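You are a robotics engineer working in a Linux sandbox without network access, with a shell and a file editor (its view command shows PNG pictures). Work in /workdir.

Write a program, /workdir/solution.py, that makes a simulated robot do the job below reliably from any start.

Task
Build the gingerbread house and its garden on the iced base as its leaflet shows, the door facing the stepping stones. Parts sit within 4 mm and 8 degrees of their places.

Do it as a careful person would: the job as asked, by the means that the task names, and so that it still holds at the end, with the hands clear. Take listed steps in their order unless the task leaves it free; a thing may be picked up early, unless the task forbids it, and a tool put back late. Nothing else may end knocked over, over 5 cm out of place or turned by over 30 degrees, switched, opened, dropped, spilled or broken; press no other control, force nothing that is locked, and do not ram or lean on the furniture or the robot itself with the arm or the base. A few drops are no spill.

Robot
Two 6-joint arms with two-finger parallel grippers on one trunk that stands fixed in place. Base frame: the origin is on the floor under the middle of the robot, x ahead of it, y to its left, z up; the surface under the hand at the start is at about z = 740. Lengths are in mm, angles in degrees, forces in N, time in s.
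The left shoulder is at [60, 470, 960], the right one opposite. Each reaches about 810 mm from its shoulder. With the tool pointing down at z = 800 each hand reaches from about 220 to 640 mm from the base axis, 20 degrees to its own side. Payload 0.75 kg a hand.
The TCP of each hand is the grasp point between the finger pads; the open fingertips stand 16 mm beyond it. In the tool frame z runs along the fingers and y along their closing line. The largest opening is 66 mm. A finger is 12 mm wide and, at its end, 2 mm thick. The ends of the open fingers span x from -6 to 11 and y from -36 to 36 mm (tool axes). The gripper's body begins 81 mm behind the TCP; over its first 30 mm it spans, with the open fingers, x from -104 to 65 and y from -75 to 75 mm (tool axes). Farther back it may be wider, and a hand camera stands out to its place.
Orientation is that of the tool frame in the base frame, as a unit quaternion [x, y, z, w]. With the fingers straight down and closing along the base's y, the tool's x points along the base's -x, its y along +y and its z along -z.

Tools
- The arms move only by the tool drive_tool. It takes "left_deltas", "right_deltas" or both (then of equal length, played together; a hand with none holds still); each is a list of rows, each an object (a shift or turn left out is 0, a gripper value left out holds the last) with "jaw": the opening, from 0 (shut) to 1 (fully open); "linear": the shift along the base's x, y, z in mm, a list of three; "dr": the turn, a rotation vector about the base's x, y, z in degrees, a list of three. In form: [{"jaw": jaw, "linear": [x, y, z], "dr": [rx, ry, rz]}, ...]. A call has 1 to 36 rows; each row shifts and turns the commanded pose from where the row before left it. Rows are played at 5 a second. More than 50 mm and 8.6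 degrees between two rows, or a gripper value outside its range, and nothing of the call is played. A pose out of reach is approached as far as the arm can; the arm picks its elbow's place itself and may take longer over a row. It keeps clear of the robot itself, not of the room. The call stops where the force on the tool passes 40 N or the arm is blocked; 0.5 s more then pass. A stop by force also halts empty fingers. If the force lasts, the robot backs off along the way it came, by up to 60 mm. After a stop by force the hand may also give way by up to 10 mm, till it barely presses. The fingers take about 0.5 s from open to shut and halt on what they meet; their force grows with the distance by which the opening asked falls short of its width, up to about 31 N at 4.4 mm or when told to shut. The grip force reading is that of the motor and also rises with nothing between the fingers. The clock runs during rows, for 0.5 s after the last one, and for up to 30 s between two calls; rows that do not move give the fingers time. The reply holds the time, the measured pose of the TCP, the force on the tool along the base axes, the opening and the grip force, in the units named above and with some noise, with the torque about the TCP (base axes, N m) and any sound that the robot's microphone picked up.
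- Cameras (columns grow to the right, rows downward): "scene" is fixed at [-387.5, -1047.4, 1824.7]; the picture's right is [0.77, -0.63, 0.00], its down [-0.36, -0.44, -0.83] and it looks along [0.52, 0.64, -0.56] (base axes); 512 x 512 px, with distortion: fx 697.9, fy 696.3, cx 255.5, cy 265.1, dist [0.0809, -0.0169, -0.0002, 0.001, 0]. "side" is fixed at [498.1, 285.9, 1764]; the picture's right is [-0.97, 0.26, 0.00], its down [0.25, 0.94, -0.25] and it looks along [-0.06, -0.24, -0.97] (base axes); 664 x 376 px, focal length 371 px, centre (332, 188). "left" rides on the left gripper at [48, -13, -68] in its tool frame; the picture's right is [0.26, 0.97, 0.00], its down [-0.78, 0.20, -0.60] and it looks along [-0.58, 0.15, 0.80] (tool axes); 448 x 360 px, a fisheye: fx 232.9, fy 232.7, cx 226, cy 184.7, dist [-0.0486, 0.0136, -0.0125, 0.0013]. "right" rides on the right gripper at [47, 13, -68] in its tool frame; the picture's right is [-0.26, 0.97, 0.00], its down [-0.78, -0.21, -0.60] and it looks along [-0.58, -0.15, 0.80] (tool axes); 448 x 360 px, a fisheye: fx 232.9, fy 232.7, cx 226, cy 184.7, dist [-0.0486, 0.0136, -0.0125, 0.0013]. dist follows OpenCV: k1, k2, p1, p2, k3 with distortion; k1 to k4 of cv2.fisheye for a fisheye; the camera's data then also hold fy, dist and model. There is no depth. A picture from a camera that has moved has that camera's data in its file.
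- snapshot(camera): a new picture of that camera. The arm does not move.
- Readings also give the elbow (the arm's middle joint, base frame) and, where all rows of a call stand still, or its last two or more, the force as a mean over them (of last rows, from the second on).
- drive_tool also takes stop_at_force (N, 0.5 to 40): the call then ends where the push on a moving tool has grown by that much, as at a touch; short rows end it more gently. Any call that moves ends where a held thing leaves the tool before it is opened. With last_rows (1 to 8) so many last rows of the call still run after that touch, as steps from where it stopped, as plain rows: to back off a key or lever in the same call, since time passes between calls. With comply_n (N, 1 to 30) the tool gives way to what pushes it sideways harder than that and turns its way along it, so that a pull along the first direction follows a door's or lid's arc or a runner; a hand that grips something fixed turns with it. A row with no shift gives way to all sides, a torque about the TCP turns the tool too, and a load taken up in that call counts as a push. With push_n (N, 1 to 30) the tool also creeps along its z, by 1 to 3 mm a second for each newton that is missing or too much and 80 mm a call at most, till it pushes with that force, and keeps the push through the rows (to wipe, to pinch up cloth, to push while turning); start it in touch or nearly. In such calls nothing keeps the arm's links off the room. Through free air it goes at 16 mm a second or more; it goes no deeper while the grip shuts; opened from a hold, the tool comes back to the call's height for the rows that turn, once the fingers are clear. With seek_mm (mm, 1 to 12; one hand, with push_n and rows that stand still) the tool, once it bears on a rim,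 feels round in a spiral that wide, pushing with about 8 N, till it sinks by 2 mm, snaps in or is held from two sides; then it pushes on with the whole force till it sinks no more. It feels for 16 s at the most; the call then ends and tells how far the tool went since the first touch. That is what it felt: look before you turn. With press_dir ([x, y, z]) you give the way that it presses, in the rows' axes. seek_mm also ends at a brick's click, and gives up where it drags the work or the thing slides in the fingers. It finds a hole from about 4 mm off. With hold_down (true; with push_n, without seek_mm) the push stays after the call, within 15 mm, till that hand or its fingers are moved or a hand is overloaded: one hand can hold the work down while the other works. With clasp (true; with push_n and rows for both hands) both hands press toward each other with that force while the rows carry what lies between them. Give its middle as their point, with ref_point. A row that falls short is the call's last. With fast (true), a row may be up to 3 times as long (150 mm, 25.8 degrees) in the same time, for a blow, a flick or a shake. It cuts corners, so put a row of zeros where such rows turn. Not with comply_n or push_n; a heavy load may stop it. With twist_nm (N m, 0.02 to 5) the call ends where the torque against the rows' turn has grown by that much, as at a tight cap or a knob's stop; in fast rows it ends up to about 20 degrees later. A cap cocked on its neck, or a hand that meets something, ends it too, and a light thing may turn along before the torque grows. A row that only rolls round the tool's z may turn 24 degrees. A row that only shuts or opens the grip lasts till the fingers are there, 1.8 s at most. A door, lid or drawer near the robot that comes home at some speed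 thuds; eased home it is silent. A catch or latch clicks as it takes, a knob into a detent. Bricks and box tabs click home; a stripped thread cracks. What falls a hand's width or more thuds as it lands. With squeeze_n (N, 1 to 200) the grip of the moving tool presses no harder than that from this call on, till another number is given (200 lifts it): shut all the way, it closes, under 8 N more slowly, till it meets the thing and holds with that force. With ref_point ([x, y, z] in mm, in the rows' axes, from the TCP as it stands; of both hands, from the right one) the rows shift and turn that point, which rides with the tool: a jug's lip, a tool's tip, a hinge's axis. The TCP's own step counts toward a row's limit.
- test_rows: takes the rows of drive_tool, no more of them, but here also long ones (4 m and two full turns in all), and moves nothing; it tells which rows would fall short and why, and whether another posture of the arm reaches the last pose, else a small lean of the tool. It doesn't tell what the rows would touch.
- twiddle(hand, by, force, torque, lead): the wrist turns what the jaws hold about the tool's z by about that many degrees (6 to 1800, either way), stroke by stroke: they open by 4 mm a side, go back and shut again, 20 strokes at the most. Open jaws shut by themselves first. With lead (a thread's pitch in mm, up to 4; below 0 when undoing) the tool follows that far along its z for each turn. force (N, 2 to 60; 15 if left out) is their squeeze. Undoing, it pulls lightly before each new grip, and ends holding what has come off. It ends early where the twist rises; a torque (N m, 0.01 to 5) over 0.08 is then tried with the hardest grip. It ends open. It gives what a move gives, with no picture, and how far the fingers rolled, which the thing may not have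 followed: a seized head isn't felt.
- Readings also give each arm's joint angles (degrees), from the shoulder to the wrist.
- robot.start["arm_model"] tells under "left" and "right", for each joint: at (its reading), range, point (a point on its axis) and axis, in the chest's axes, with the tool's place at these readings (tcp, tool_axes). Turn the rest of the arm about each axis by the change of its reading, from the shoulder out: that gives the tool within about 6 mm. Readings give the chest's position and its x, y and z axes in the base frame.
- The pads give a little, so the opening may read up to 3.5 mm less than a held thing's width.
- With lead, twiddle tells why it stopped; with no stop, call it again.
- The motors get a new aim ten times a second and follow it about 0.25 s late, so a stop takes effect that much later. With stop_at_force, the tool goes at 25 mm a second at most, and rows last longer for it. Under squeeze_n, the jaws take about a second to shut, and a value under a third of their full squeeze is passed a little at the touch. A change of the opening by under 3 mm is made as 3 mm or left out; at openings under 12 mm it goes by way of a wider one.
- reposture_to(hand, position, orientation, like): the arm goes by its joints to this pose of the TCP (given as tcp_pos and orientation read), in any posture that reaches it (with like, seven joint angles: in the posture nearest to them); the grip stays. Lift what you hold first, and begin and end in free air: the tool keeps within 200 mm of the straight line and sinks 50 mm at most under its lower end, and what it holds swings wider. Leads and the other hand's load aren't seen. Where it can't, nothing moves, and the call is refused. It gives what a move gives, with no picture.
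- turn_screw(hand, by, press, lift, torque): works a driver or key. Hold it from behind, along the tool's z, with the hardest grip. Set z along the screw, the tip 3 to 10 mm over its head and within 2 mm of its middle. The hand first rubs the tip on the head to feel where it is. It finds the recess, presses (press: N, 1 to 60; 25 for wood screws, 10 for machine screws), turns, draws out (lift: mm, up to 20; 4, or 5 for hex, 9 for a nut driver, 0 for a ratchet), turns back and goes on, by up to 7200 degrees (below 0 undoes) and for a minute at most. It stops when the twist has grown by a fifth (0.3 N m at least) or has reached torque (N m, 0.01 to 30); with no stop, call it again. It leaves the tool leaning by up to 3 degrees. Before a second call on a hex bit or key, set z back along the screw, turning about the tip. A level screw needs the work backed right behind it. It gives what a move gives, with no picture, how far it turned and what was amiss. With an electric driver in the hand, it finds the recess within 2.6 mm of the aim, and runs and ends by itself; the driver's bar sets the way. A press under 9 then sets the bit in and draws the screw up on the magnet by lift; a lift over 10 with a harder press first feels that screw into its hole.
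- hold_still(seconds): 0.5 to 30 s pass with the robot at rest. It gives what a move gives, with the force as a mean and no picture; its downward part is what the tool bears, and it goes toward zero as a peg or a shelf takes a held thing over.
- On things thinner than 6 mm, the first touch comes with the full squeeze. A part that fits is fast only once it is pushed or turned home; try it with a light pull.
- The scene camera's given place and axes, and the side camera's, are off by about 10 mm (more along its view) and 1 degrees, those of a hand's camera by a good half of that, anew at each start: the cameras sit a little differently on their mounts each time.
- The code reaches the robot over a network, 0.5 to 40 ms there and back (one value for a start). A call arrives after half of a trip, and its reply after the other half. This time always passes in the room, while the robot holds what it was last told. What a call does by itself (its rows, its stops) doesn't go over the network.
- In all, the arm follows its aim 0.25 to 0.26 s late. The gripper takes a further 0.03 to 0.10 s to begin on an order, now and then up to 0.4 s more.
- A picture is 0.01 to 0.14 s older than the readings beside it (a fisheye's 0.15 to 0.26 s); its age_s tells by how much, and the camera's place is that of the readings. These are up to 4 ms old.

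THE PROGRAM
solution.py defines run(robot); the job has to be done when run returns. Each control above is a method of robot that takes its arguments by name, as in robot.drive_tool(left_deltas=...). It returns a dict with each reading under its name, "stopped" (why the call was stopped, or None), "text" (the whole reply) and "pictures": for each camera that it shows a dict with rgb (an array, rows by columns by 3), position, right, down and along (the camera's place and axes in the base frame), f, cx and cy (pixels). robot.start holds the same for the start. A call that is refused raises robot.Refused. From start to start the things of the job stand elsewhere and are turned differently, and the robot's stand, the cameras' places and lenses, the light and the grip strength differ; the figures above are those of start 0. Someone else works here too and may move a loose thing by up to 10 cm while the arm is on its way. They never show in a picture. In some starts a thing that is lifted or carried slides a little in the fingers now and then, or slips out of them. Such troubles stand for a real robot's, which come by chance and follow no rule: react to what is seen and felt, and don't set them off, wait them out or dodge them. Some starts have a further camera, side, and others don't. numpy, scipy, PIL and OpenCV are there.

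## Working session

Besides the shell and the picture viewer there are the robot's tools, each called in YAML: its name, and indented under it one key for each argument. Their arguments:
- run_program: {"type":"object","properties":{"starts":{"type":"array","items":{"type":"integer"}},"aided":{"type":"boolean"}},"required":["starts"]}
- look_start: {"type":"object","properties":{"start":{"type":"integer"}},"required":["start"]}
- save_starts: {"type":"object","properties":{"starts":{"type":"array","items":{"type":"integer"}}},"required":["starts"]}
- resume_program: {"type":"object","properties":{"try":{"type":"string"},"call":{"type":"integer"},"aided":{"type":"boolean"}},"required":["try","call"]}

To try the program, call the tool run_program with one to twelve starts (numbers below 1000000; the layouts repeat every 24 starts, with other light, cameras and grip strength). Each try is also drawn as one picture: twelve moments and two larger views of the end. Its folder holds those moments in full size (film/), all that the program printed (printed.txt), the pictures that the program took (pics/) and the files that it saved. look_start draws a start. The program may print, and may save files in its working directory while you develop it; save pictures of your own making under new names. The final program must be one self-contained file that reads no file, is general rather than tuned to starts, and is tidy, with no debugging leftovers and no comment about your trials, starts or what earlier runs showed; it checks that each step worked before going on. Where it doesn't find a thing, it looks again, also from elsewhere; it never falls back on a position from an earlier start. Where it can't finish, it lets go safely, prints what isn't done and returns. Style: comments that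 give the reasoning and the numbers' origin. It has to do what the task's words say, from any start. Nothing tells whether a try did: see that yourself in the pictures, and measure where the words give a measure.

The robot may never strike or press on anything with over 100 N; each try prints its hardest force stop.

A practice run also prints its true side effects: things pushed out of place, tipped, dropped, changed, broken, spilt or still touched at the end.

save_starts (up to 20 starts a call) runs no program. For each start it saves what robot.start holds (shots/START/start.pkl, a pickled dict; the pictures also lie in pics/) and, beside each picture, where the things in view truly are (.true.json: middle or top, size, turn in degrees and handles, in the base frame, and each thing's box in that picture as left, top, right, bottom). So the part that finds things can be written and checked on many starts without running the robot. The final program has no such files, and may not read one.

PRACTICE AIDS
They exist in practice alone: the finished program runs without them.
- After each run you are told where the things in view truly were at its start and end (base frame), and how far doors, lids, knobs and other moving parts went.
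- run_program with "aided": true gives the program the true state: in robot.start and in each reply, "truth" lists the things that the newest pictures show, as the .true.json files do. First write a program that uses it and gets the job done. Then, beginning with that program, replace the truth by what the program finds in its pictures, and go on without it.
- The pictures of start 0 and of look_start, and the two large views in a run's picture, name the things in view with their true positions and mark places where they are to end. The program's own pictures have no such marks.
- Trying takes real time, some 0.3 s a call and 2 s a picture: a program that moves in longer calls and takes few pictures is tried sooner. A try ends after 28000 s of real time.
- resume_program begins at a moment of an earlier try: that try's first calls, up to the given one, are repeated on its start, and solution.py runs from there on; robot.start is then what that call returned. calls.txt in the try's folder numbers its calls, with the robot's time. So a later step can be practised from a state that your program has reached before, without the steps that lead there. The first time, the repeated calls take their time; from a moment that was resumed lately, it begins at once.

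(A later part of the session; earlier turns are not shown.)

```bash
cd /workdir; cat src/m_build.py
```

```text
# ---------------------------------------------------------------------------------------------
# The job
# ---------------------------------------------------------------------------------------------

def at_rest(kind, seat):
    return raised(seat, -FALL.get(kind, 0))


def hung(kind, seat):
    """The poses of a plate that has one end of its foot in the slot and the other on its rim."""
    if kind not in FOOT:
        return []
    ends, tilt = np.array([-1, 1]), np.degrees(np.arcsin(SLOT_DEPTH / 2 / FOOT[kind]))
    return seat @ shift(ends * (FOOT[kind] - 2)) @ turn(1, ends * tilt) @ shift(-ends * FOOT[kind])


def sits(thing, seat, within=3.2):
    """Whether a part is as near its place as the task asks, 4 mm and 8 degrees.

    What is to take another part must stand more upright than that. A lollipop leans as far as its
    hole lets it, so it is its height that tells.
    """
    pose = at_rest(thing.kind, seat)
    off = (thing.centre - apply(pose, thing.middle)) * ([0.5, 0.5, 1] if thing.kind == 'lollipop' else 1)
    return norm(off) < within and misfit(thing, pose)[1] < (4 if thing.kind in ('wall', 'footed tree') else 8)


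class Builder(Handler):
    def __init__(self, robot):
        super().__init__(robot)
        self.rack_place = None   # where the rack stood at first
        self.arranged = False    # base and rack stand within reach
        self.doubtful = False    # something may have moved unseen
        # Odd pictures can also leave a fit or a plan with nothing to work on.
        self.mishaps = (Trouble, robot.Refused, ValueError, LookupError, cv2.error)

    def go_home(self):
        for arm in sorted(self.arms, key=lambda arm: -abs(arm.pose[1, 3])):
            with contextlib.suppress(Trouble):
                self.send_home(arm)

    def prepare(self):
        self.go_home()
        self.calibrate(4)
        self.survey()
        self.rack_place, self.doubtful = Thing('rack', self.rack.pose), bool(self.missing)

    def write_off(self):
        self.missing += [thing.kind for thing in self.things if thing.lost]
        self.things = [thing for thing in self.things if not thing.lost]

    def take_stock(self):
        """After a mishap: look the table over, follow the holders, and find what is lost."""
        self.write_off()
        self.go_home()
        self.floor = TABLE + 125
        try:
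            views = self.overview()
            for holder in [thing for thing in self.things if thing.kind in HOLDERS]:
                self.follow(holder, views)
        finally:
            self.floor = TABLE
        self.review()
        self.write_off()
        if set(self.missing) & set(PLATES):
            with contextlib.suppress(Trouble):
                views += self.rack_views(self.rack.pose)
        self.find_missing(views)
        for kind, seat in self.todo():   # a part may have slipped right into its place
            if not any(kind in BEARS.get(other, ()) for other, _ in self.todo()):
                for thing, like in itertools.product(self.loose(kind), seat @ SYMMETRY[kind]):
                    if sits(thing, self.base.pose @ like):
                        thing.seat = like
        self.doubtful = False

    def follow(self, holder, views):
        """If a holder has been moved, find it; what it carries has gone along."""
        fit, group = self.fit(holder.kind, holder.pose, views, [holder]), [holder, *self.riders(holder)]

        def backing(fit):
            carry = fit.pose[None] @ inverse(holder.pose)
            return sum(agreements(thing.kind, carry @ thing.pose, views, 2)[0] for thing in group)

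        if fit.match < 0.5:
            guesses = sweep(holder.kind, flat(0, 0, 0), views,
                            [thing for thing in self.things if thing not in group],
                            allowed=lambda ground: norm(ground - holder.centre) < 130)
            guesses = [guess @ turn(2, 180 * (guess[:3, 0] @ holder.pose[:3, 0] < 0)) @ shift(x)
                       for guess in guesses for x in ((-41, 0, 41) if holder is self.rack else (0,))]
            fits = [self.fit(holder.kind, guess, views, group) for guess in guesses]
            fit = max([fit] + [each for each in fits if each.match > 0.5], key=backing)
        if norm(fit.thing.centre - holder.centre) > 4 and fit.match > 0.3:
            self.shift_holder(holder, flat(*fit.pose[:2, 3], yaw_of(fit.pose), holder.pose[2, 3]))
            self.arranged = False

    def inspect(self, thing):
        """A close look at a part, to bring its pose up to date."""
        fit = self.examine(thing, 0.55)
        if fit.match < (0.4 if upright(thing.kind, thing.pose) else 0.47):
            thing.lost = True
            raise Trouble(f'the {thing.kind} is no longer where it was')
        thing.pose = fit.pose

    def take(self, things, seat_costs=None):
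        """Pick up the handiest of these parts; returns the arm that holds it."""
        seat_costs = seat_costs or dict.fromkeys(self.arms, LAYING[things[0].kind])
        plan, doubted = self.plan_pick(things, seat_costs), None
        for _ in range(3):
            if plan:
                self.inspect(plan[0])
                plan = self.plan_pick(plan[:1], seat_costs)
            if not plan:
                break
            if self.pick(*plan, trust=doubted is not None and misfit(plan[0], doubted)[0] < 3):
                return plan[1]
            doubted = plan[0].pose
        self.arranged = False
        raise Trouble(f'no {things[0].kind} can be reached')

    def arrange(self):
        """The arms are too short for the kit as it is laid out: draw rack and base nearer."""
        self.arranged = self.setbacks > 2   # if this keeps failing, make do as things stand
        for holder, costs in ((self.rack, self.rack_costs), (self.base, self.base_costs)):
            for _ in range(8):
                step = self.plan_site(holder, costs(), [self.rack_place] * (holder is self.base))
                if not norm(step):
                    break
                self.haul(holder, step)
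        self.arranged = True

    def haul(self, holder, step):
        """Shift a holder by a step; but if a loose part lies in its way, only move that aside."""
        others = [thing for thing in self.standing(*self.riders(holder)) if thing.kind in RESTS]
        hits = self.in_the_way(holder, step, [thing for thing in others if thing.seat is None])
        if hits:
            lane = swept(holder, 1.15 * step)
            arm = self.take(hits[:1], self.clearing_costs(hits[0], lane))
            self.put_down(arm, self.plan_put_down(arm, lane=lane))
        else:
            self.drag(holder, step)
            self.find_holder(holder)

    def find_holder(self, holder):
        if holder is self.base:
            self.calibration.base_moved()
            self.calibrate(3)
        else:
            views = [self.look(apply(holder.pose, [x, 0, 30]), distances=(220, 260, 300))
                     for x in (-60, 60)]
            self.shift_holder(holder, self.fit(holder.kind, holder.pose, views, [holder], 2).pose)

    def verify(self, thing, views):
        """See that a built-in part is at its seat, or else count it as loose again."""
        pose = self.base.pose @ thing.seat
        spots, fits = apply(pose, PART_BALLS[thing.kind][:, :3]), []
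        borne = [other for other in self.built() if thing in self.bearers(other.kind, other.seat)]
        # Some room is left for the pictures' error, as long as the part is easily taken out again.
        within = 4.2 if borne or thing.kind in FALL else 3.2
        for side in (None, pose[:3, 1], -pose[:3, 1], pose[:3, 0]):
            if side is not None:
                with contextlib.suppress(Trouble):
                    views = views[-1:] + [self.look(spots, wish=from_side(side + Z), but=[thing])]
                    self.sight_base(views[-1:])
            pose = self.base.pose @ thing.seat
            for loose in (0.7, 2.5):
                rivals = [self.fit(thing.kind, guess, views, [thing], loose)
                          for guess in [at_rest(thing.kind, pose), *hung(thing.kind, pose)]]
                fits.append(max(rivals, key=lambda fit: fit.match + 0.02 * (fit is rivals[0])))
                if fits[-1].match > 0.45 and sits(fits[-1].thing, pose, within):
                    return
        fits.append(self.refit(thing.kind, at_rest(thing.kind, pose), views, [thing]))
        fit = max(fits, key=lambda fit: fit.match)
        # But for a roof, what bears another part is held in place by it, and mostly hidden.
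        if fit.count > 25 and (thing.kind == 'roof' or not borne):
            thing.pose, thing.lost = fit.pose, fit.match < 0.45
            for each in [thing, *borne]:
                each.seat = None
            print(f'The {thing.kind} is not at its place.')
            self.doubtful = True

    def review(self):
        """Verify all that is built, the latest first, in pictures from all round."""
        views = []
        for bearing in (45, 135, 225, 315) if self.built() else ():
            with contextlib.suppress(Trouble):
                way = self.base.pose[:3, :3] @ turn(2, bearing)[:3, 0]
                views.append(self.look(self.base.centre + 45 * way + 35 * Z,
                                       distances=(220, 260, 320), wish=from_side(way + Z)))
        self.sight_base(views)
        for thing in self.built()[::-1]:
            if thing.seat is not None:
                self.verify(thing, views)

    def build_in(self, kind, seat):
        """One step toward getting a part to this seat."""
        arm = next((arm for arm in self.arms if arm.load), None)
        strays = sorted((thing for thing in self.riders(self.base) if thing.seat is None),
                        key=lambda thing: -thing.centre[2])
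        if arm and arm.load.kind != kind:
            self.put_away(arm)
            return
        seat_costs = self.seat_costs(kind, seat)
        if arm and arm.faults < 2 and np.isfinite(self.plan_seating(arm, self.base.pose @ seat)[0]
                                                  + unseen(kind, arm.hold)):
            thing, views = arm.load, self.seat(arm, seat)
            if views:
                self.sight_base(views)
                self.verify(thing, views)
        elif arm and (kind in PLATES or kind == 'cap' and arm.hold[2, 2] > 0):   # upside down
            self.hand_over(arm, seat_costs)
        elif arm:
            self.put_down(arm, self.plan_put_down(arm, seat_costs))
        elif strays and strays[0].kind != kind:
            self.take(strays[:1])
        elif self.loose(kind):
            self.take(strays[:1] or self.loose(kind), seat_costs)
        else:
            raise Trouble(f'no {kind} can be found')

    def put_rack_back(self):
        for _ in range(3):
            step = (self.rack_place.centre - self.rack.centre) * [1, 1, 0]
            if norm(step) > 20:
                self.haul(self.rack, step)

    def step(self):
        """Do the next thing that needs doing; returns whether all is done."""
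        if not self.rack_place:
            self.prepare()
        elif self.doubtful:
            self.take_stock()
        elif not self.todo():
            if self.setbacks < 4:
                self.put_rack_back()
            self.review()
            return not self.todo()
        elif not self.arranged and not any(arm.load for arm in self.arms):
            self.arrange()
        else:
            self.build_in(*self.todo()[0])
        return False

    def work(self):
        """Go on till all is done, or till many steps in a row have built nothing in."""
        least = len(PARTS)
        while self.idle < 40:
            try:
                if self.step():
                    return
            except self.mishaps as trouble:
                print(f'Looking again: {trouble}.')
                self.doubtful, self.setbacks = True, self.setbacks + 1
            self.idle += 1
            if len(self.todo()) < least:
                least, self.idle, self.setbacks = len(self.todo()), 0, 0

    def wind_up(self):
        """Lay down what is still held, take the hands away, and say what is not done."""
        self.idle = self.setbacks = 0
        for _, arm in itertools.product(range(4), self.arms):
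            with contextlib.suppress(*self.mishaps):
                if arm.load:
                    self.setbacks += 1
                    self.put_away(arm)
        with contextlib.suppress(*self.mishaps):
            if self.rack_place:
                self.put_rack_back()
        with contextlib.suppress(*self.mishaps):
            self.go_home()
        if self.todo():
            print('Not built in: ' + ', '.join(kind for kind, _ in self.todo()) + '.')
        else:
            print('The house and its garden are built.')
        if self.rack_place and norm(self.rack_place.centre - self.rack.centre) > 50:
            print('The rack is not back at its place.')


def run(robot):
    builder = Builder(robot)
    builder.work()
    builder.wind_up()
```

```bash
cd /workdir; cat src/i_survey.py src/j_grasps.py
```

```text
# ---------------------------------------------------------------------------------------------
# Finding things
# ---------------------------------------------------------------------------------------------

def upright(kind, pose):
    """Whether this is a plate that stands in a slot."""
    return kind in PLATES and pose[2, 2] > 0.8 and pose[2, 3] > TABLE + RACK_FLOOR / 2


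def misfit(thing, pose):
    """How far a part is from a pose: mm at its middle, and degrees. A round part may spin."""
    angle = norm(difference(thing.pose, pose)[3:])
    if SOLIDS[thing.kind][0].thick is None:
        angle = angle_between(thing.pose[:3, 2], pose[:3, 2])
    return norm(thing.centre - apply(pose, thing.middle)), angle


class Surveyor(Bench):
    """The bench, with the means to find out what stands where."""
    # Points to look at so that the pictures cover all of the table that the arms can reach.
    LOOKOUTS = [(500, -40), (290, -40), (660, -130), (660, -360), (470, -230), (480, -420),
                (280, -330), (280, 180), (430, 290), (610, 270)]

    def __init__(self, robot):
        super().__init__(robot)
        self.calibration = Calibration(self.arms)
        self.missing = []   # the parts whose place is not known
        self.overviews = 0

    def base_in(self, view):
        """The base's pose in one view, free in all six ways: the camera's own errors go in too."""
        others = self.standing(self.base) + [arm.load for arm in self.arms if arm.load]
        if self.base:
            fit = Fit('base', self.base.pose, [view], [4, 4, 3, 1, 1, 1.5], others)
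            if fit.match > 0.75 and fit.count > 60:
                return fit
        fits = [Fit('base', pose, [view], [8, 8, 12, 4, 4, 2])
                for pose in sweep('base', flat(0, 0, 0), [view])]
        fits = [fit for fit in fits if fit.match > 0.7 and fit.count > 90]
        return max(fits, key=lambda fit: fit.match * fit.count, default=None)

    def calibrate(self, rounds):
        """Look at the base from postures as unlike each other as may be."""
        for arm in self.arms:
            seen, lookouts = [], itertools.cycle([(520, -30), (480, 90), (520, -130), (360, 0)])

            def unlike(ways, q):
                apart = [norm((q - earlier) * [1.5, 1.5, 1, 1, 1, 0.5]) for earlier in seen]
                steep = angle_between(ways, Z)
                return np.maximum(steep - 35, 0) / 4 - (np.min(apart, 0) / 12 if seen else 0)

            fit = self.base
            for _ in range(rounds + 5):
                spot = np.r_[self.base.centre[:2] if fit else next(lookouts), TABLE + BASE_TOP + 1]
                view = self.look(spot, [arm], (215, 260, 340) if fit else (300, 380), unlike)
                fit = self.base_in(view)
                if fit:
                    seen.append(arm.q)
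                    self.place_base(self.calibration.add(arm, view, fit))
                    self.weigh_colours(arm, view, fit)
                if len(seen) == rounds:
                    break
            else:
                raise Trouble('the iced base was not found')

    def weigh_colours(self, arm, view, fit):
        """The icing is white: it tells the camera's colour cast."""
        x, y = grid(span(-120, 120, 12), span(-84, 84, 12))
        points = apply(fit.pose, np.c_[x, y, 0 * x + BASE_TOP])
        pixels = view.project(points[view.shows(points, self.standing(self.base))])
        rgb = sample(view.rgb, pixels[None])[0]
        rgb = rgb[(rgb.max(1) < 250) & (rgb[:, 2] > np.median(rgb[:, 2]) - 15)]
        if len(rgb) > 20:
            self.balance[arm] = (self.balance[arm] + np.median(rgb[:, 1:2] / rgb, axis=0)) / 2

    def place_base(self, pose):
        if not self.base:
            self.base = Thing('base', pose)
            self.things.append(self.base)
        for thing in self.things:
            if thing.seat is not None:
                thing.pose = pose @ thing.seat
        self.base.pose = pose

    def fit(self, kind, guess, views, but=(), loose=1.0):
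        """Fit a thing that rests on something: it slides and turns more than it tips or rises."""
        pivot, spread = shift(*Thing(kind, guess).centre), [3, 3, 1, 1.5, 1.5, 3]
        if upright(kind, guess):
            pivot, spread = guess, [3, 1, 0.7, 3, 1, 1.5]
        elif kind == 'lollipop':
            down = TABLE + BALL_RADIUS - guess[2, 3]   # a ball that is so low lies on the table
            guess = raised(guess, down * (down > -5))
            pivot, spread = shift(*guess[:3, 3]), [3, 3, 0.2 if down > -5 else 2, 6, 6, 6]
        elif kind not in RESTS:
            spread = [3, 3, 0.2, 0.03, 0.03, 2]
        others = [thing for thing in self.things if thing not in but]
        return Fit(kind, guess, views, loose * np.array(spread), others, pivot)

    def survey(self):
        """Find the kit's holders and all its parts."""
        self.things, self.missing = [self.base], [kind for kind, _ in PARTS]
        views = self.overview()
        guesses = flat(*grid(span(730, 930, 4), span(-150, 250, 4)), 0)   # it faces the robot
        self.things.append(self.best_fit(
            'leaflet', guesses[[agreements('leaflet', guesses, views, 3).argmax()]], views).thing)
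        self.find_rack(views)
        self.far_end, self.left_end = np.inf, self.rack.centre[1] + 125
        guesses = sweep('block', flat(0, 0, 0), views, self.things, 3, self.resting_on(False, 30))
        self.things.append(self.best_fit('block', guesses, views).thing)
        self.right_end = self.things[-1].centre[1] - 115   # the table ends soon after the block
        self.find_missing(views)
        self.floor = TABLE

    def overview(self):
        """Pictures of the whole table, each time from other places."""
        offset = 45 * bool(self.overviews) * turn(2, 137.5 * self.overviews)[:3, 0]
        views, self.overviews = [], self.overviews + 1
        for spot in self.LOOKOUTS:
            with contextlib.suppress(Trouble):
                views.append(self.look([*spot, TABLE + 20] + offset, distances=(260, 300, 340)))
        return views

    def best_fit(self, kind, guesses, views, but=(), least=0.25):
        fits = [self.fit(kind, guess, views, but) for guess in guesses]
        if not fits or max(fit.match for fit in fits) < least:
            raise Trouble(f'the {kind} was not found')
        return max((fit for fit in fits if fit.match >= least), key=lambda fit: fit.evidence)

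    def rack_views(self, pose):
        """Slanting views: from above, a plate is a mere line, and a bare slot passes for a fence."""
        pose = pose @ turn(2, 180 * (pose[0, 0] < 0))
        return [self.look(apply(pose, [x, 0, 50]), distances=(200, 240, 280),
                          wish=from_side(Z - lean * pose[:3, 0], 0.4))
                for x, lean in ((-110, 1.1), (-60, 0.6), (20, 0.6), (100, 0.6))]

    def find_rack(self, views):
        """Find the rack and its plates, adding to the views."""
        rough = self.best_fit('rack', sweep('rack', flat(0, 0, 0), views, self.things, 1), views,
                              least=0).pose
        views += self.rack_views(rough)
        # One slot looks like the next, so only the rack's ends tell where its middle is, and it
        # takes the plates to tell which parts of it are in sight.
        guesses, known = rough @ shift(span(-82, 82, 41)), len(self.things)
        self.rack = self.best_fit('rack', guesses, views[-4:]).thing
        self.things.append(self.rack)
        self.find_racked(views)
        slots = np.array([thing.pose[:3, 3] for thing in self.things[known + 1:]]).reshape(-1, 3)
        holding = (np.abs(apply(inverse(guesses), slots)[..., 0]) < 135).all(1)
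        self.rack.pose = self.best_fit('rack', guesses[holding], views[-4:], [self.rack]).pose
        self.find_racked(views)

    def find_missing(self, views):
        self.find_racked(views)
        for x, lean in ((100, -0.5), (-100, -0.8), (0, 0.5), (100, 0.5)):   # plates hide each other
            if set(self.missing) & set(PLATES):
                with contextlib.suppress(Trouble):
                    way = np.sign(self.rack.pose[0, 0]) * self.rack.pose[:3, 0]
                    spots = self.rack.centre + x * way + np.outer((-30, 0, 30), Y) + 55 * Z
                    views = views + [self.look(spots, wish=from_side(Z + lean * way, 0.3))]
                    self.find_racked(views[-1:])
        for kind in sorted(self.missing, key=lambda kind: kind == 'stem'):   # the faintest is last
            with contextlib.suppress(Trouble):
                self.things.append(Thing(kind, self.search(kind, views)))
                self.missing.remove(kind)

    def resting_on(self, holder, margin=4.0):
        """Tells where something can lie: on the bare table, or else on a holder's bare top."""
        things = self.standing()

        def allowed(ground):
            low, high = (ground * [1, 1, 0] + (TABLE + height) * Z for height in (3, 24))
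            if holder:
                taken = [t.distance(high, margin) < margin for t in things if t.kind in RESTS]
                return ~np.any(taken, axis=0) & np.any(
                    [t.distance(low, 0.1) <= 0 for t in things if t.kind in HOLDERS], axis=0)
            return np.all([t.distance(low, margin) >= margin for t in things]
                          + [ground[..., 1] < self.left_end], axis=0)
        return allowed

    def find_racked(self, views):
        """Look for the missing plates in the rack's slots, in the views that face each slot best."""
        fits = []
        for slot in RACK_SLOTS:
            line = apply(self.rack.pose, np.c_[[slot] * 9, span(-88, 88, 22), [45] * 9])

            def worth(view):
                ways = view.eye - line
                facing = np.minimum(np.abs(unit(ways) @ self.rack.pose[:3, 0]), 0.55)
                return view.shows(line, self.things) @ (facing / norm(ways) ** 2)

            best = sorted(views, key=worth)[-4:]
            for kind in sorted(set(self.missing) & set(PLATES)):
                room = 96 - SOLIDS[kind][0].size[0]
                places, leans = grid(span(-room, room, 2), (-9, 0, 9))
                poses = self.rack.pose @ flat(slot, places, 90, RACK_FLOOR) @ turn(0, leans)
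                scores = agreements(kind, poses, [view.for_kind(kind, self.things) for view in best], 2)
                while scores.max() > 2.4 * len(best):
                    peak = scores.argmax()
                    scores[np.abs(places - places[peak]) < (100 - room) * 0.6] = 0
                    fits.append(self.fit(kind, poses[peak], best))
        for fit in sorted(fits, key=lambda fit: -fit.evidence):
            if (fit.thing.kind in self.missing and self.plausible(fit.thing)
                    and fit.match > (0.35 if len(views) > 1 else 0.55) and fit.count > 10 + 12 * len(fit.views)):
                self.missing.remove(fit.thing.kind)
                self.things.append(fit.thing)

    def lying(self, kind, views):
        """Batches of poses at which a part may lie, the likeliest ways of lying first."""
        for holder in (True, False) if kind in ('cap', 'candy stick') else (False, True):
            level, allowed = TABLE + 19 * holder, self.resting_on(holder)
            for rest in RESTS[kind][::-1 if kind == 'stem' else 1]:
                yield sweep(kind, raised(rest, level), views, self.things, 4, allowed)
            if kind in PLATES:   # it may have landed on its foot
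                yield sweep(kind, shift(z=level), views, self.things, 4, allowed)
            if kind == 'lollipop':   # over an edge or leaning in the block's hole: go by its ball
                for height, lean in [(BALL_RADIUS, 75)] + [(30, 25)] * holder:
                    for ball in sweep(kind, shift(z=level + height), views, self.things, 1,
                                      allowed):
                        yield ball @ turn(2, span(0, 340, 20)) @ turn(0, lean)
        yield [self.base.pose @ seat for each, seat in PARTS if each == kind]
        yield sweep(kind, raised(RESTS[kind][0], TABLE + 19), views, self.things, 4)

    def search(self, kind, views):
        """The pose of a part of this kind that is not among the known things."""
        def nearest(spot):
            return [view for view in sorted(views, key=lambda view: norm(view.eye - spot))
                    if view.shows(spot[None])[0]][:3]

        batches = ([self.fit(kind, guess, nearest(Thing(kind, guess).centre)) for guess in batch]
                   for batch in self.lying(kind, views))
        for fits in batches:
            fits = [fit for fit in fits if fit.share > 0.3 and self.plausible(fit.thing)]
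            for fit in sorted(fits, key=lambda fit: -fit.share)[:2]:
                fit = self.confirm(fit)
                if fit:
                    return fit.pose
        raise Trouble(f'a {kind} was not found')

    def plausible(self, part):
        """Whether a part can be there: it rests on something, and passes through nothing."""
        core = apply(part.pose, PART_BALLS[part.kind][:, :3])
        skin = apply(part.pose, np.vstack(list(EDGES[part.kind].values()))[:, :3])
        rests = np.min([skin[:, 2] - TABLE] + [thing.distance(skin) for thing in self.things]) < 6
        return rests and all(thing.distance(part.centre[None])[0] > 0 if thing.kind in HOLDERS
                             else (thing.distance(core) < 2).mean() < 0.2 for thing in self.things)

    def refit(self, kind, guess, views, but=(), looseness=(1, 3, 6)):
        """Fit a part that may have shifted or tipped: ever more loosely till it matches well.

        A plate slides along its slot, and leans in it by up to 12 degrees, or by twice that if it
        was knocked; a lollipop rolls. A loose fit may slide along the line of sight, so it has to
        match clearly better.
        """
        best, steps = (-1, None), [shift()]
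        if upright(kind, guess):
            steps += [*turn(0, [-8, 8, -18, 18]), *shift([-10, 10, -20, 20])]
        elif kind == 'lollipop' and len(looseness) > 1:
            steps += [*inverse(guess) @ shift(*guess[:3, 3]) @ turn(2, span(0, 340, 20)) @ turn(0, 80)]
        for loose in looseness:
            for step in steps if loose == looseness[0] else steps[:1]:
                fit = self.fit(kind, guess @ step, views, but, loose)
                if loose > 1:
                    fit = self.fit(kind, fit.pose, views, but, 1.5)
                score = fit.match * (fit.count > 12) - 0.025 * (loose - 1)
                score -= min(norm(difference(shift(), step)) / 400, 0.06)
                best = max(best, (score, fit), key=lambda pair: pair[0])
                if score > 0.72:
                    break
            if best[0] > (0.45 if upright(kind, guess) else 0.7):
                break
        return best[1]

    def examine(self, thing, enough):
        """Fit a part in a close look. One picture hardly tells distance, so a part that is not
        quite as thought gets a second, from aside. A stem or a lollipop that stands is a mere
        disc from above.
        """
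        slant = 28 if thing.kind == 'stem' else 50 * (thing.kind == 'lollipop') * thing.pose[2, 2]

        def first(ways, _):
            return 0.1 * np.abs(angle_between(ways, Z) - slant)

        def aside(ways, q):
            apart = angle_between(ways, views[0].eye - thing.centre)
            return 0.15 * np.abs(apart - 45) + first(ways, q) / 3

        spots, views = apply(thing.pose, PART_BALLS[thing.kind][:, :3]), []
        for wish in (across(thing.pose, 1.0) if upright(thing.kind, thing.pose) else first, aside):
            views.append(self.look(spots, wish=wish, but=[thing]))
            fit = self.refit(thing.kind, thing.pose, views, [thing])
            if fit.match > enough and misfit(thing, fit.pose)[0] < 3.5:
                break
        return fit

    def confirm(self, fit):
        """Bear a fit out by close looks."""
        least = 0.64 if fit.thing.kind == 'stem' else 0.5   # pale wood may pass for a stem
        try:
            fit = self.examine(fit.thing, 0.8)
            if least - 0.12 < fit.match <= least and self.plausible(fit.thing):
                fit = self.examine(fit.thing, 0.8)
        except Trouble:
            return None
        sure = fit.match > least and fit.count > 20
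        if fit.thing.kind == 'cap':   # only the dark hole in its underside tells which way up it is
            view, ring = fit.views[0], apply(turn(2, span(0, 315, 45)), 8 * X)
            red = sample(view.rgb, view.project(fit.thing.centre + 7 * Z + [0 * ring, ring]))[..., 0]
            sure &= (red[0, 0] < 0.6 * np.median(red[1])) == (fit.pose[2, 2] < 0)
        return fit if sure and self.plausible(fit.thing) else None


# ---------------------------------------------------------------------------------------------
# The ways to hold each kind
# ---------------------------------------------------------------------------------------------

# The turns that leave a part looking the same.
SPINS = turn(2, span(0, 345, 15))
SYMMETRY = {kind: turn(2, [0, 180]) for kind in PLATES}
SYMMETRY.update({'roof': shift()[None], 'lollipop': SPINS, 'stem': SPINS, 'cap': SPINS,
                 'candy stick': np.vstack([SPINS, SPINS @ turn(0, 180)])})


def unseen(kind, holds, margin=0.0):
    """An endless cost where a hold turns a lollipop's stick away from the hand's camera."""
    return np.where((kind == 'lollipop') & (holds[..., 0, 2] > 0.1 - margin), np.inf, 0)


def fingertips(past=0.0):
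    """Turns a frame into a tool pose whose fingertips reach `past` beyond that frame's origin."""
    return shift(-TIP_X, 0, np.asarray(past) - TIP_Z)


class Grasps:
    """Tool poses in a part's frame, with the part's width there and a cost for a poor hold.

    Each stands for all that its part's symmetry makes of it, as the hand cannot tell those apart.
    """

    def __init__(self, kind, *sets):
        tools, widths, costs = (np.concatenate(column) for column in zip(*sets))
        balls = carried(tools, hand_balls(widths + 6))
        free = (Thing(kind, shift()).distance(balls[..., :3], 20) - balls[..., 3]).min(-1) > 0.5
        self.kind, self.tools, self.widths, self.costs = kind, tools[free], widths[free], costs[free]

    def around(self, pose):
        """The tool poses at a part, by grasp and by symmetry."""
        return pose @ SYMMETRY[self.kind] @ self.tools[:, None]


def by_faces(solid):
    """A plate between the pads, from any side. Off its middle, a push turns it in the grip."""
    step = max(solid.size[0] / 4, 6.5)
    tilts = np.r_[span(-60, 60, 10), span(80, 280, 20)]
    x, z, tilt, roll = grid(step * np.arange(4), span(6, 2 * solid.size[2], 0.8 * step), tilts,
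                            (0, 180))
    tools = shift(x, 0, z) @ aim(0, tilt, roll) @ fingertips()
    across, back = grid((-4, 0, 4), (1, 5, 9, 13, 17))
    pad = apply(tools, np.c_[TIP_X + across, 0 * back, TIP_Z - back])
    inside = solid.planar(pad[..., 0], pad[..., 2]) < 0
    cover, root = inside.mean(1), apply(tools, [TIP_X, 0, TIP_Z - 30])
    keep = (cover > 0.55) & (inside[:, back < 6].mean(1) > 0.8)
    keep &= solid.planar(root[:, 0], root[:, 2]) > -3   # no deeper than the hand backs off
    costs = 4 * (1 - cover) + np.abs(pad[..., 0].mean(1)) / 12
    return tools[keep], np.full(keep.sum(), solid.thick), costs[keep]


def by_rim(solid):
    """A plate that has fallen flat, between two places on its rim that face each other.

    That is a poor hold, and costs more than a detour by the other hand.
    """
    points, normals = along(np.vstack([solid.outline, solid.outline[:1]]), 6)
    i, j = np.nonzero(norm(points[:, None] - points) > 0)
    line = points[i] - points[j]
    slant = np.maximum(angle_between(line, normals[i]), angle_between(-line, normals[j]))
    middle = (points[i] + points[j]) / 2
    costs = 18 + slant / 6 + norm(middle - solid.centre[::2]) / 10
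    good = np.flatnonzero((slant < 24) & (norm(line) < OPEN - 5) & (middle[:, 0] >= 0)
                          & (solid.planar(*middle.T) < -2))
    pick, tilt = grid(good[np.argsort(costs[good])[:40]], (-30, -15, 0, 15, 30))
    past = solid.thick / 2 - 1 - TIP_HALF * np.abs(np.sin(np.radians(tilt)))
    frames = shift(middle[pick, 0], 0, middle[pick, 1]) @ turn(0, 90)
    tools = frames @ aim(heading(line[pick]) - 90, tilt) @ fingertips(past)
    return (np.vstack([tools, tools @ shift(2 * TIP_X) @ turn(2, 180)]),
            np.tile(norm(line[pick]), 2), np.tile(costs[pick], 2))


def about_axis(width, heights, pasts, tilts, bearings=(0,), rolls=(0, 180), axis=(0, 0, 0)):
    """A round part, at these heights on its axis. The farther past that, the safer the hold."""
    height, past, bearing, tilt, roll = grid(heights, pasts, bearings, tilts, rolls)
    tools = shift(*axis[:2], height) @ aim(bearing, tilt, roll) @ fingertips(past)
    return tools, np.full(len(tools), width), 0.4 * (max(pasts) - past) + 0.02 * np.abs(height)


GRASPS = {kind: Grasps(kind, by_faces(SOLIDS[kind][0]), by_rim(SOLIDS[kind][0])) for kind in PLATES}
GRASPS.update({kind: Grasps(kind, about_axis(*how)) for kind, how in {
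    'roof': (19.0, [17], [2, 5], [0, 10, 20, *span(30, 54, 4)], span(0, 345, 15), (0, 180), KNOB),
    'candy stick': (9.0, [0, -22], [1, 2.5, 4], span(40, 140, 10)),
    'lollipop': (23.0, [0], [2, 4], [*span(0, 60, 5), *span(70, 150, 10)], [0], span(0, 345, 15)),
    'stem': (18.0, [19, 24], [3, 6], span(0, 130, 5)),
    'cap': (28.5, [5.5], [2, 3, 4], [*span(0, 50, 5), *span(130, 180, 10)])}.items()})
```

```bash
cd /workdir; cat src/e_vision.py
```

```text
# ---------------------------------------------------------------------------------------------
# Pictures
# ---------------------------------------------------------------------------------------------

# A colour is a list of limits (a, b, l, c): each asks that a ln(R/G) + b ln(G/B) + l ln(G/level)
# + c be positive, and is met in full at 0.5. `level` is the green of the table in that picture.
COLOURS = {
    'white': [(0, -1.3, 1.3, 0.2)],
    'sugar': [(-3, -3, 1, 1.0)],
    'wood': [(-3, -3, 0.6, 1.7), (0, 6, 0, -0.6), (5, 0, 0, 0.3), (0, 0, 1.5, 1.5)],
    'ginger': [(9, -5, 0, -1.1), (7, 0, 0, -1.8), (-2, 2, 0, 1.0)],
    'green': [(-4, 1, 0, -0.7)],
    'cocoa': [(10, -7, -0.5, -0.9), (0, -4, -1.5, 1.8), (6, 0, 0, -0.5)],
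    'orange': [(4, 2.5, 1.2, -2.9), (-2, 3, 0, 0.3)],
    'red': [(3, -3, 0, -0.75)],
    'cream': [(-5, -2, 0.3, 1.25), (0, 10, 0, -0.35), (8, 0, 0, 0.8), (0, 0, 2, 1.6)],
}
COLOURS.update(paper=COLOURS['sugar'], glaze=COLOURS['orange'], gloss=COLOURS['cocoa'])
# Small pale or glossy things take on the tint of what is near: grey by the fingers, tan by the
# table. Any change of colour counts as their edge.
FICKLE = ('cream', 'paper', 'glaze', 'gloss')


class View:
    """One picture of a hand camera, with the camera's pose (x right, y down, z along)."""
    FIELD = 57.0   # degrees off the axis at which the fisheye's round picture ends

    def __init__(self, picture, pose, hands):
        self.rgb, self.pose, self.hands = np.float32(picture['rgb']), pose, hands
        self.focal = np.array([picture['f'], picture['fy']])
        self.middle = np.array([picture['cx'], picture['cy']])
        self.lens = [*picture['dist'][3::-1], 1.0]
        self.balance = np.ones(3, np.float32)
        self.maps = {}
        self.heeded = None   # else 0 for the pixels that are to be left out, 1 for the others

    @property
    def eye(self):
        return self.pose[:3, 3]

    def project(self, points):
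        local = (points - self.eye) @ self.pose[:3, :3]
        sideways = norm(local[..., :2]) + 1e-9
        angle = np.minimum(np.arctan2(sideways, local[..., 2]), 1.3)
        scale = angle * np.polyval(self.lens, angle ** 2) / sideways
        return local[..., :2] * scale[..., None] * self.focal + self.middle

    def frames(self, points):
        """Which points fall within the picture, a few pixels from its border."""
        pixels = self.project(points)
        return ((angle_between(points - self.eye, self.pose[:3, 2]) < self.FIELD)
                & (pixels > 4).all(-1) & (pixels < np.array(self.rgb.shape[1::-1]) - 5).all(-1))

    def shows(self, points, things=()):
        return self.frames(points) & in_sight(self.eye, points, self.hands, things)

    def for_kind(self, kind, things):
        """This view as it serves to find a kind among things: for a fence, without their slots."""
        if kind != 'fence':
            return self
        view, heeded = copy.copy(self), np.ones(self.rgb.shape[:2], np.float32)
        for thing in things:
            for rim in DARK.get(thing.kind, ()):
                cv2.fillPoly(heeded, [np.int32(np.round(self.project(apply(thing.pose, rim))))], 0)
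        view.heeded = cv2.erode(heeded, np.ones((3, 3)))
        return view

    def heeds(self, pixels):
        return 1.0 if self.heeded is None or not len(pixels) else sample(self.heeded, pixels)

    def tints(self):
        """ln(R/G), ln(G/B) and ln(G/level) for each pixel; the 6 keeps dark grain quiet."""
        logs = np.log(cv2.GaussianBlur(self.rgb, (0, 0), 0.6) * self.balance + 6)
        red, green, blue = np.moveaxis(logs, -1, 0)
        wooden = (green - blue > 0.25) & (red - green > 0.15) & (red - green < 0.5)
        level = np.percentile(green[wooden], 60) if wooden.mean() > 0.01 else np.log(110)
        return np.dstack([red - green, green - blue, green - level])

    def likeness(self, colour):
        """How much each pixel looks like that colour, from 0 to 1."""
        if 'tints' not in self.maps:
            self.maps['tints'] = self.tints()
        if colour not in self.maps:
            limits = np.float32(COLOURS[colour])
            worst = (self.maps['tints'] @ limits[:, :3].T + limits[:, 3]).min(-1)
            self.maps[colour] = np.clip(worst + 0.5, 0, 1)
        return self.maps[colour]

    def slope(self, colour, blur):
        """The gradient of the blurred likeness, scaled to 1 across a clean edge.

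        For a FICKLE colour any change counts: this gives its gradient's xx, 2 xy and yy.
        """
        image = np.log(self.rgb + 20) if colour in FICKLE else self.likeness(colour)
        heeded = 1.0 if self.heeded is None else cv2.merge([self.heeded] * (image.size // self.heeded.size))
        smooth = cv2.GaussianBlur(image * heeded, (0, 0), blur)
        if self.heeded is not None:
            smooth /= cv2.GaussianBlur(heeded, (0, 0), blur) + 1e-3
        x, y = (heeded * cv2.Sobel(smooth, -1, k, 1 - k, ksize=1, scale=1.25 * np.hypot(blur, 1))
                for k in (1, 0))
        if colour not in FICKLE:
            return cv2.merge([x, y])
        products = cv2.merge([(x * x).sum(-1), 2 * (x * y).sum(-1), (y * y).sum(-1)])
        size = np.sqrt(products[..., :1] + products[..., 2:]) + 1e-6
        return products / size / (size + 0.4)


def in_sight(eye, points, balls, things):
    """Which points the eye sees past the balls (the arms) and the things."""
    reach = norm(eye - points)
    way = (eye - points) / reach[:, None]
    centres = balls[:, :3] - eye
    depth = np.clip(-way @ centres.T, 0, reach[:, None])
    miss = (centres ** 2).sum(1) + depth * (depth + 2 * way @ centres.T)
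    free = (miss > (balls[:, 3] + 1) ** 2).all(1)
    steps = np.r_[span(1.5, 30, 1.5), span(34, 150, 4)]   # finer than the thinnest plate
    for thing in things:
        nearest, size = np.clip(((thing.centre - points) * way).sum(1), 0, reach), norm(thing.size)
        rays = np.flatnonzero(free & (norm(points + nearest[:, None] * way - thing.centre) < size))
        if len(rays):
            gone = np.minimum(np.maximum(nearest[rays, None] - size, 0) + steps, reach[rays, None])
            marched = points[rays, None] + way[rays, None] * gone[..., None]
            free[rays] = (thing.distance(marched, 0.5) > -0.3).all(1)
    return free


def sample(image, pixels):
    pixels = np.float32(pixels)
    return cv2.remap(image, pixels[..., 0], pixels[..., 1], cv2.INTER_LINEAR,
                     borderMode=cv2.BORDER_REPLICATE)


def showing(edges, eye):
    """The edge samples that face an eye: their points, the ways out across them, their courses."""
    points, first, second, bevel = np.split(edges, (3, 6, 9), axis=1)
    sight = unit(eye - points)
    a, b = (first * sight).sum(1, keepdims=True), (second * sight).sum(1, keepdims=True)
    out = unit(np.sign(a) * (a * second - b * first))
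    keep = np.where(bevel == PAINTED, a > 0.3, a * b < 0)[:, 0]
    cut = np.minimum(*((normal * out).sum(1, keepdims=True) for normal in (first, second)))
    points = points - np.maximum(bevel, 0) * cut * out
    return points[keep], out[keep], unit(np.cross(out, sight))[keep]


class Trace:
    """Where one colour's edges of a thing should lie in one view, and how they move with it."""

    def __init__(self, view, colour, edges, thing, pivot, others):
        self.view, self.colour = view, colour
        points, out, course = showing(edges, apply(inverse(thing.pose), view.eye))
        points = apply(thing.pose, points)
        out, course = out @ thing.pose[:3, :3].T, course @ thing.pose[:3, :3].T
        seen = view.shows(points + 0.8 * out, [thing, *others])
        if len(points):
            seen &= np.ravel(view.heeds(view.project(points)[None])) > 0.5
        points, out, course = points[seen], out[seen], course[seen]
        self.points, self.pixels = points, view.project(points)
        self.course = unit(view.project(points + 0.1 * course) - self.pixels)
        self.out = self.course[:, ::-1] * [1, -1]
        self.out *= np.sign(((view.project(points + 0.1 * out) - self.pixels) * self.out).sum(1)
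                            )[:, None]
        axes = pivot[:3, :3].T[:, None]
        levers = np.radians(np.cross(axes, points - pivot[:3, 3]))
        moves = np.concatenate([axes + 0 * points, levers])
        self.motion = (view.project(points + 0.1 * moves) - self.pixels) / 0.1   # (6, n, 2)

    def agreement(self, steps, slope):
        """For each small step of the thing, the colour's summed fall across the edges."""
        pixels = self.pixels + np.tensordot(steps, self.motion, 1)
        x, y = np.float32(self.out.T)
        weights = np.c_[x * x, x * y, y * y] if self.colour in FICKLE else -np.c_[x, y]
        return (sample(slope, pixels) * weights).sum((1, 2))

    def offsets(self, reach):
        """Pixels outward to the likeliest edge on each sample's normal, and how sure each is."""
        ticks = span(-reach - 2, reach + 2, 0.5)
        line = self.pixels[:, None] + ticks[:, None] * self.out[:, None]
        rgb = sum(sample(self.view.rgb, line + k * self.course[:, None]) for k in (-1, 0, 1)) / 3
        like = sample(self.view.likeness(self.colour), line)
        contrast = norm(rgb[:, 3:] - rgb[:, :-3])   # over 1.5 px, about the lens's blur
        contrast = (contrast[:, 1:] + contrast[:, :-1])[:, 2:-2] / 2
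        inner, outer = like[:, :-8] / 2 + like[:, 1:-7] / 2, like[:, 8:] / 2 + like[:, 7:-1] / 2
        # The colour should end here; a mere change of shade within it counts for less.
        fitting = np.clip(0.25 * inner + 1.5 * (inner - outer), 0.6 * (self.colour in FICKLE), 1)
        fitting *= self.view.heeds(line[:, 4:-4])
        best = np.clip((np.sqrt(contrast) * fitting).argmax(1), 1, contrast.shape[1] - 2)
        rows = np.arange(len(best))
        for _ in range(2):   # the colours choose the edge, the contrast's peak places it
            best = np.clip(best - 1 + np.argmax([contrast[rows, best + k] for k in (-1, 0, 1)], 0),
                           1, contrast.shape[1] - 2)
        before, peak, after = (contrast[rows, best + k] for k in (-1, 0, 1))
        fraction = 0.5 * (before - after) / np.minimum(before - 2 * peak + after, -1e-6)
        sure = fitting[rows, best] * np.clip(peak / 20 - 0.25, 0, 1) * (np.abs(fraction) <= 0.5)
        return ticks[4:-4][best] + 0.5 * np.clip(fraction, -0.5, 0.5), sure


class Fit:
    """A thing's pose, fitted to pictures from a guess.

    `spread` tells how far off the guess may be, as six deviations along and about the axes of
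    `pivot`. The result has `pose`, `count` (edge samples in sight), `share` (of them that lie
    on a fitting edge), `match` (how well that bears the pose out) and `information` (what the
    pictures tell of the six values).
    """

    def __init__(self, kind, guess, views, spread, others=(), pivot=None, edges=None):
        self.thing, self.guess, self.views, self.others = Thing(kind, guess), guess, views, others
        self.pivot, self.edges = guess if pivot is None else pivot, edges or EDGES[kind]
        self.spread, self.step = np.array(spread, float), np.zeros(6)
        self.information = np.zeros((6, 6))
        self.sights = [view.for_kind(kind, others) for view in views]
        self.search()
        for reach in (3.0, 2.0, 1.5):
            self.refine(reach)
        self.thing.pose = self.pose

    @property
    def pose(self):
        return self.pivot @ nudge(self.step) @ inverse(self.pivot) @ self.guess

    @property
    def evidence(self):
        """A third of the samples find some edge by chance; what counts is how many more do."""
        return (self.match - 0.35) * self.count

    def traces(self):
        self.thing.pose = self.pose
        pivot = self.pivot @ shift(*self.step[:3])
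        traces = [Trace(view, colour, edges, self.thing, pivot, self.others)
                  for view in self.sights for colour, edges in self.edges.items()]
        return [trace for trace in traces if len(trace.pixels)]

    def search(self):
        """Try many steps, then ever closer ones around the best, on ever sharper pictures."""
        random = np.random.default_rng(0)
        for blur, shares in ((3.0, (1.0, 0.45, 0.25)), (1.2, (0.2, 0.1, 0.05))):
            traces, best = self.traces(), np.zeros((1, 6))
            count = sum(len(trace.pixels) for trace in traces)
            if not count:
                return
            slopes = [trace.view.slope(trace.colour, blur) for trace in traces]
            for share in shares:
                size = 1200 if share == 1 else 300
                steps = np.vstack([best, best[random.integers(len(best), size=size)]
                                   + random.normal(size=(size, 6)) * self.spread * share])
                score = sum(t.agreement(steps, slope) for t, slope in zip(traces, slopes)) / count
                score -= 0.003 * (((self.step + steps) / self.spread) ** 2).sum(1)
                best = steps[np.argsort(-score)[:12]]
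            self.step = self.step + best[0]

    def refine(self, reach):
        traces = self.traces()
        colours = np.array([trace.colour for trace in traces for _ in trace.pixels])
        self.count, self.share, self.match = len(colours), 0.0, 0.0
        if self.count < 8:
            return
        offsets, sure = np.hstack([trace.offsets(reach) for trace in traces])
        rates = np.hstack([(trace.motion * trace.out).sum(-1) for trace in traces]).T
        prior, change = np.diag(self.spread ** -2), np.zeros(6)
        for _ in range(6):
            # Errors of neighbouring samples go together, so each counts as if good to 0.6 px.
            weights = sure / (1 + ((offsets - rates @ change) / (0.35 * reach)) ** 2) / 0.6 ** 2
            self.information = rates.T @ (rates * weights[:, None])
            change = np.linalg.solve(self.information + prior,
                                     rates.T @ (weights * offsets) - prior @ self.step)
        self.step = self.step + change
        hits = np.minimum(2 * sure, 1) * (np.abs(offsets - rates @ change) < 1.0)
        self.match = self.share = hits.mean()
        if self.thing.kind == 'lollipop':   # its ball fits any pose: the stick has to show as well
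            self.match = min(hits[colours == colour].sum() / max((colours == colour).sum(), 20)
                             for colour in self.edges)


def stick_scores(view, balls, ways):
    """How well a view shows a stick that runs from each ball that way: as a pale band with an edge
    on either side, which stops at the stick's end or where it enters the icing.
    """
    length = np.minimum((balls[:, 2:] - TABLE - BASE_TOP) / np.maximum(-ways[:, 2:], 0.01), BALL)
    ticks = np.hstack([14 + (length - 16) * np.linspace(0, 1, 19), length + span(3, 9, 2)])
    points = balls[:, None] + ticks[..., None] * ways[:, None]
    middle, sideways = view.project(points), unit(np.cross(ways[:, None], points - view.eye))
    out = view.project(points + STICK_RADIUS * sideways) - middle
    logs, product = np.log(cv2.GaussianBlur(view.rgb, (0, 0), 0.6) + 20), 1.0
    for side in (out, -out):
        outer, inner = (sample(logs, middle + side + k * unit(side)) for k in (0.6, -0.6))
        product = product * norm(outer - inner) / (norm(outer - inner) + 0.15)
    pale = np.minimum(2 * sample(view.likeness('paper'), middle), 1)
    band = np.sqrt(product) * pale - 0.12   # that much comes of the grain alone
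    abreast = norm(np.cross(ways, unit(balls - view.eye)))[:, None]   # else it hides behind its ball
    seen = view.frames(points) & (ticks * abreast > BALL_RADIUS + 1)
    return (band * seen) @ np.r_[np.ones(19), np.full(4, -1.5)] / 19


def find_stick(views, pose):
    """A lollipop's pose from a guess that is good for its ball, and how well each view shows it."""
    random, first = np.random.default_rng(0), -pose[:3, 2]
    ways = unit(first + random.normal(size=(6000, 3)) * np.geomspace(0.05, 2, 6000)[:, None])
    shifts = np.zeros_like(ways)
    for spread in (0.05, 0.025, 0.012, 0.006, 0):
        scores = np.array([stick_scores(view, pose[:3, 3] + shifts, ways) for view in views])
        doubt = 0.006 / len(views) * np.minimum(angle_between(ways, first), 40)
        best = np.argsort(doubt + 0.01 * norm(shifts) ** 2 - scores.sum(0))[:16]
        # The best stay, and others are drawn near them: turned about the ball or about the end.
        picks, changes = np.r_[best, random.choice(best, 500)], random.normal(size=(2, 516, 3))
        about_ball, about_end = changes * spread * (np.arange(516) >= 16)[:, None]
        shifts = shifts[picks] + 15 * about_end
        ways = unit(ways[picks] + about_ball - 0.37 * about_end)
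    swing = unit(np.cross(first, ways[0])) * angle_between(first, ways[0])
    return moved(pose, np.r_[shifts[0], swing]), scores[:, best[0]]


def mosaic(views, colours, ground, others=()):
    """The likeness to each colour at a level grid of points, from the views that show it best."""
    coarse = ground[::4, ::4]
    total, maps = 1e-12, np.zeros((len(colours), *ground.shape[:2]), np.float32)
    for view in views:
        # Near and steep views show the most, and smear upright things the least.
        weight = ((view.eye[2] - coarse[..., 2]) * 250 / norm(coarse - view.eye) ** 2) ** 8
        weight *= view.shows(coarse.reshape(-1, 3), others).reshape(weight.shape)
        weight, pixels = (cv2.warpAffine(np.float32(a), np.eye(2, 3) * 4, ground.shape[1::-1],
                                         borderMode=cv2.BORDER_REPLICATE)
                          for a in (weight, view.project(coarse)))
        total = total + weight
        maps += weight * [sample(view.likeness(colour), pixels) for colour in colours]
    return maps / total


def sweep(kind, rest, views, others=(), count=3, allowed=None):
    """Likely poses, best first, for a thing that lies as in pose `rest`, anywhere on the table.

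    The views are laid onto the level of its edges and matched with those edges at every yaw.
    `allowed` tells for a grid of points where the thing's middle may be.
    """
    thing = Thing(kind, rest)
    size, rest = norm(thing.size), moved(rest, thing.centre * [-1, -1, 0])
    cell = 3.0 if size > 90 else 2.0 if size > 60 else 1.6
    marks, is_round = {}, SOLIDS[kind][0].thick is None and abs(rest[2, 2]) > 0.99
    for colour, edges in EDGES[kind].items():
        if is_round:   # of its rims only the widest stands out from above
            edges = edges[norm(edges[:, :2]) > 0.8 * thing.size[0]]
        points, out, _ = showing(edges, apply(inverse(rest), rest[:3, 3] + [30, 20, 3000]))
        if len(points):
            marks[colour] = apply(rest, points), out @ rest[:3, :3].T
    level = np.median(np.vstack([points for points, _ in marks.values()])[:, 2])
    ground = np.stack(np.broadcast_arrays(span(150, 850, cell), span(-560, 540, cell)[:, None],
                                          level), -1)
    maps = [cv2.GaussianBlur(image, (0, 0), 0.8) for image in mosaic(views, marks, ground, others)]
    half = int(size / cell) + 6
    best, best_yaw = np.zeros(ground.shape[:2], np.float32), np.zeros(ground.shape[:2])
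    for yaw in [0] if is_round else np.linspace(0, 360, int(2.6 * size / cell), endpoint=False):
        score = 0.0
        for image, (points, out) in zip(maps, marks.values()):
            stencil = np.zeros((2 * half + 1,) * 2, np.float32)
            for cells, weight in ((-1, 1.0), (1, -0.5), (3, -0.5)):
                spots = np.int32(np.round(apply(turn(2, yaw), points / cell + cells * out))) + half
                np.add.at(stencil, (spots[:, 1], spots[:, 0]), weight / len(spots) / len(marks))
            score = score + cv2.filter2D(image, -1, stencil)
        best_yaw[score > best], best = yaw, np.maximum(best, score)
    if allowed:
        best *= allowed(ground)
    poses = []
    while len(poses) < count and best.max() > 0.04:
        row, column = np.unravel_index(best.argmax(), best.shape)
        poses.append(flat(*ground[row, column, :2], best_yaw[row, column], 0) @ rest)
        cv2.circle(best, (int(column), int(row)), int(min(size / 2, 30) / cell) + 2, 0, -1)
    return poses


def agreements(kind, poses, views, blur):
    """For poses that are turned much alike: how many edge samples the views bear out."""
    scores, middle = np.zeros(len(poses)), poses[len(poses) // 2]
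    for view in views:
        for colour in set(EDGES[kind]) - set(FICKLE):
            points, out, _ = showing(EDGES[kind][colour], apply(inverse(middle), view.eye))
            spots = apply(poses, points)
            seen = view.frames(spots)
            if seen.any():
                pixels = view.project(spots)
                out = unit(view.project(apply(poses, points + 0.1 * out)) - pixels)
                scores -= (seen * (sample(view.slope(colour, blur), pixels) * out).sum(-1)).sum(1)
    return scores
```

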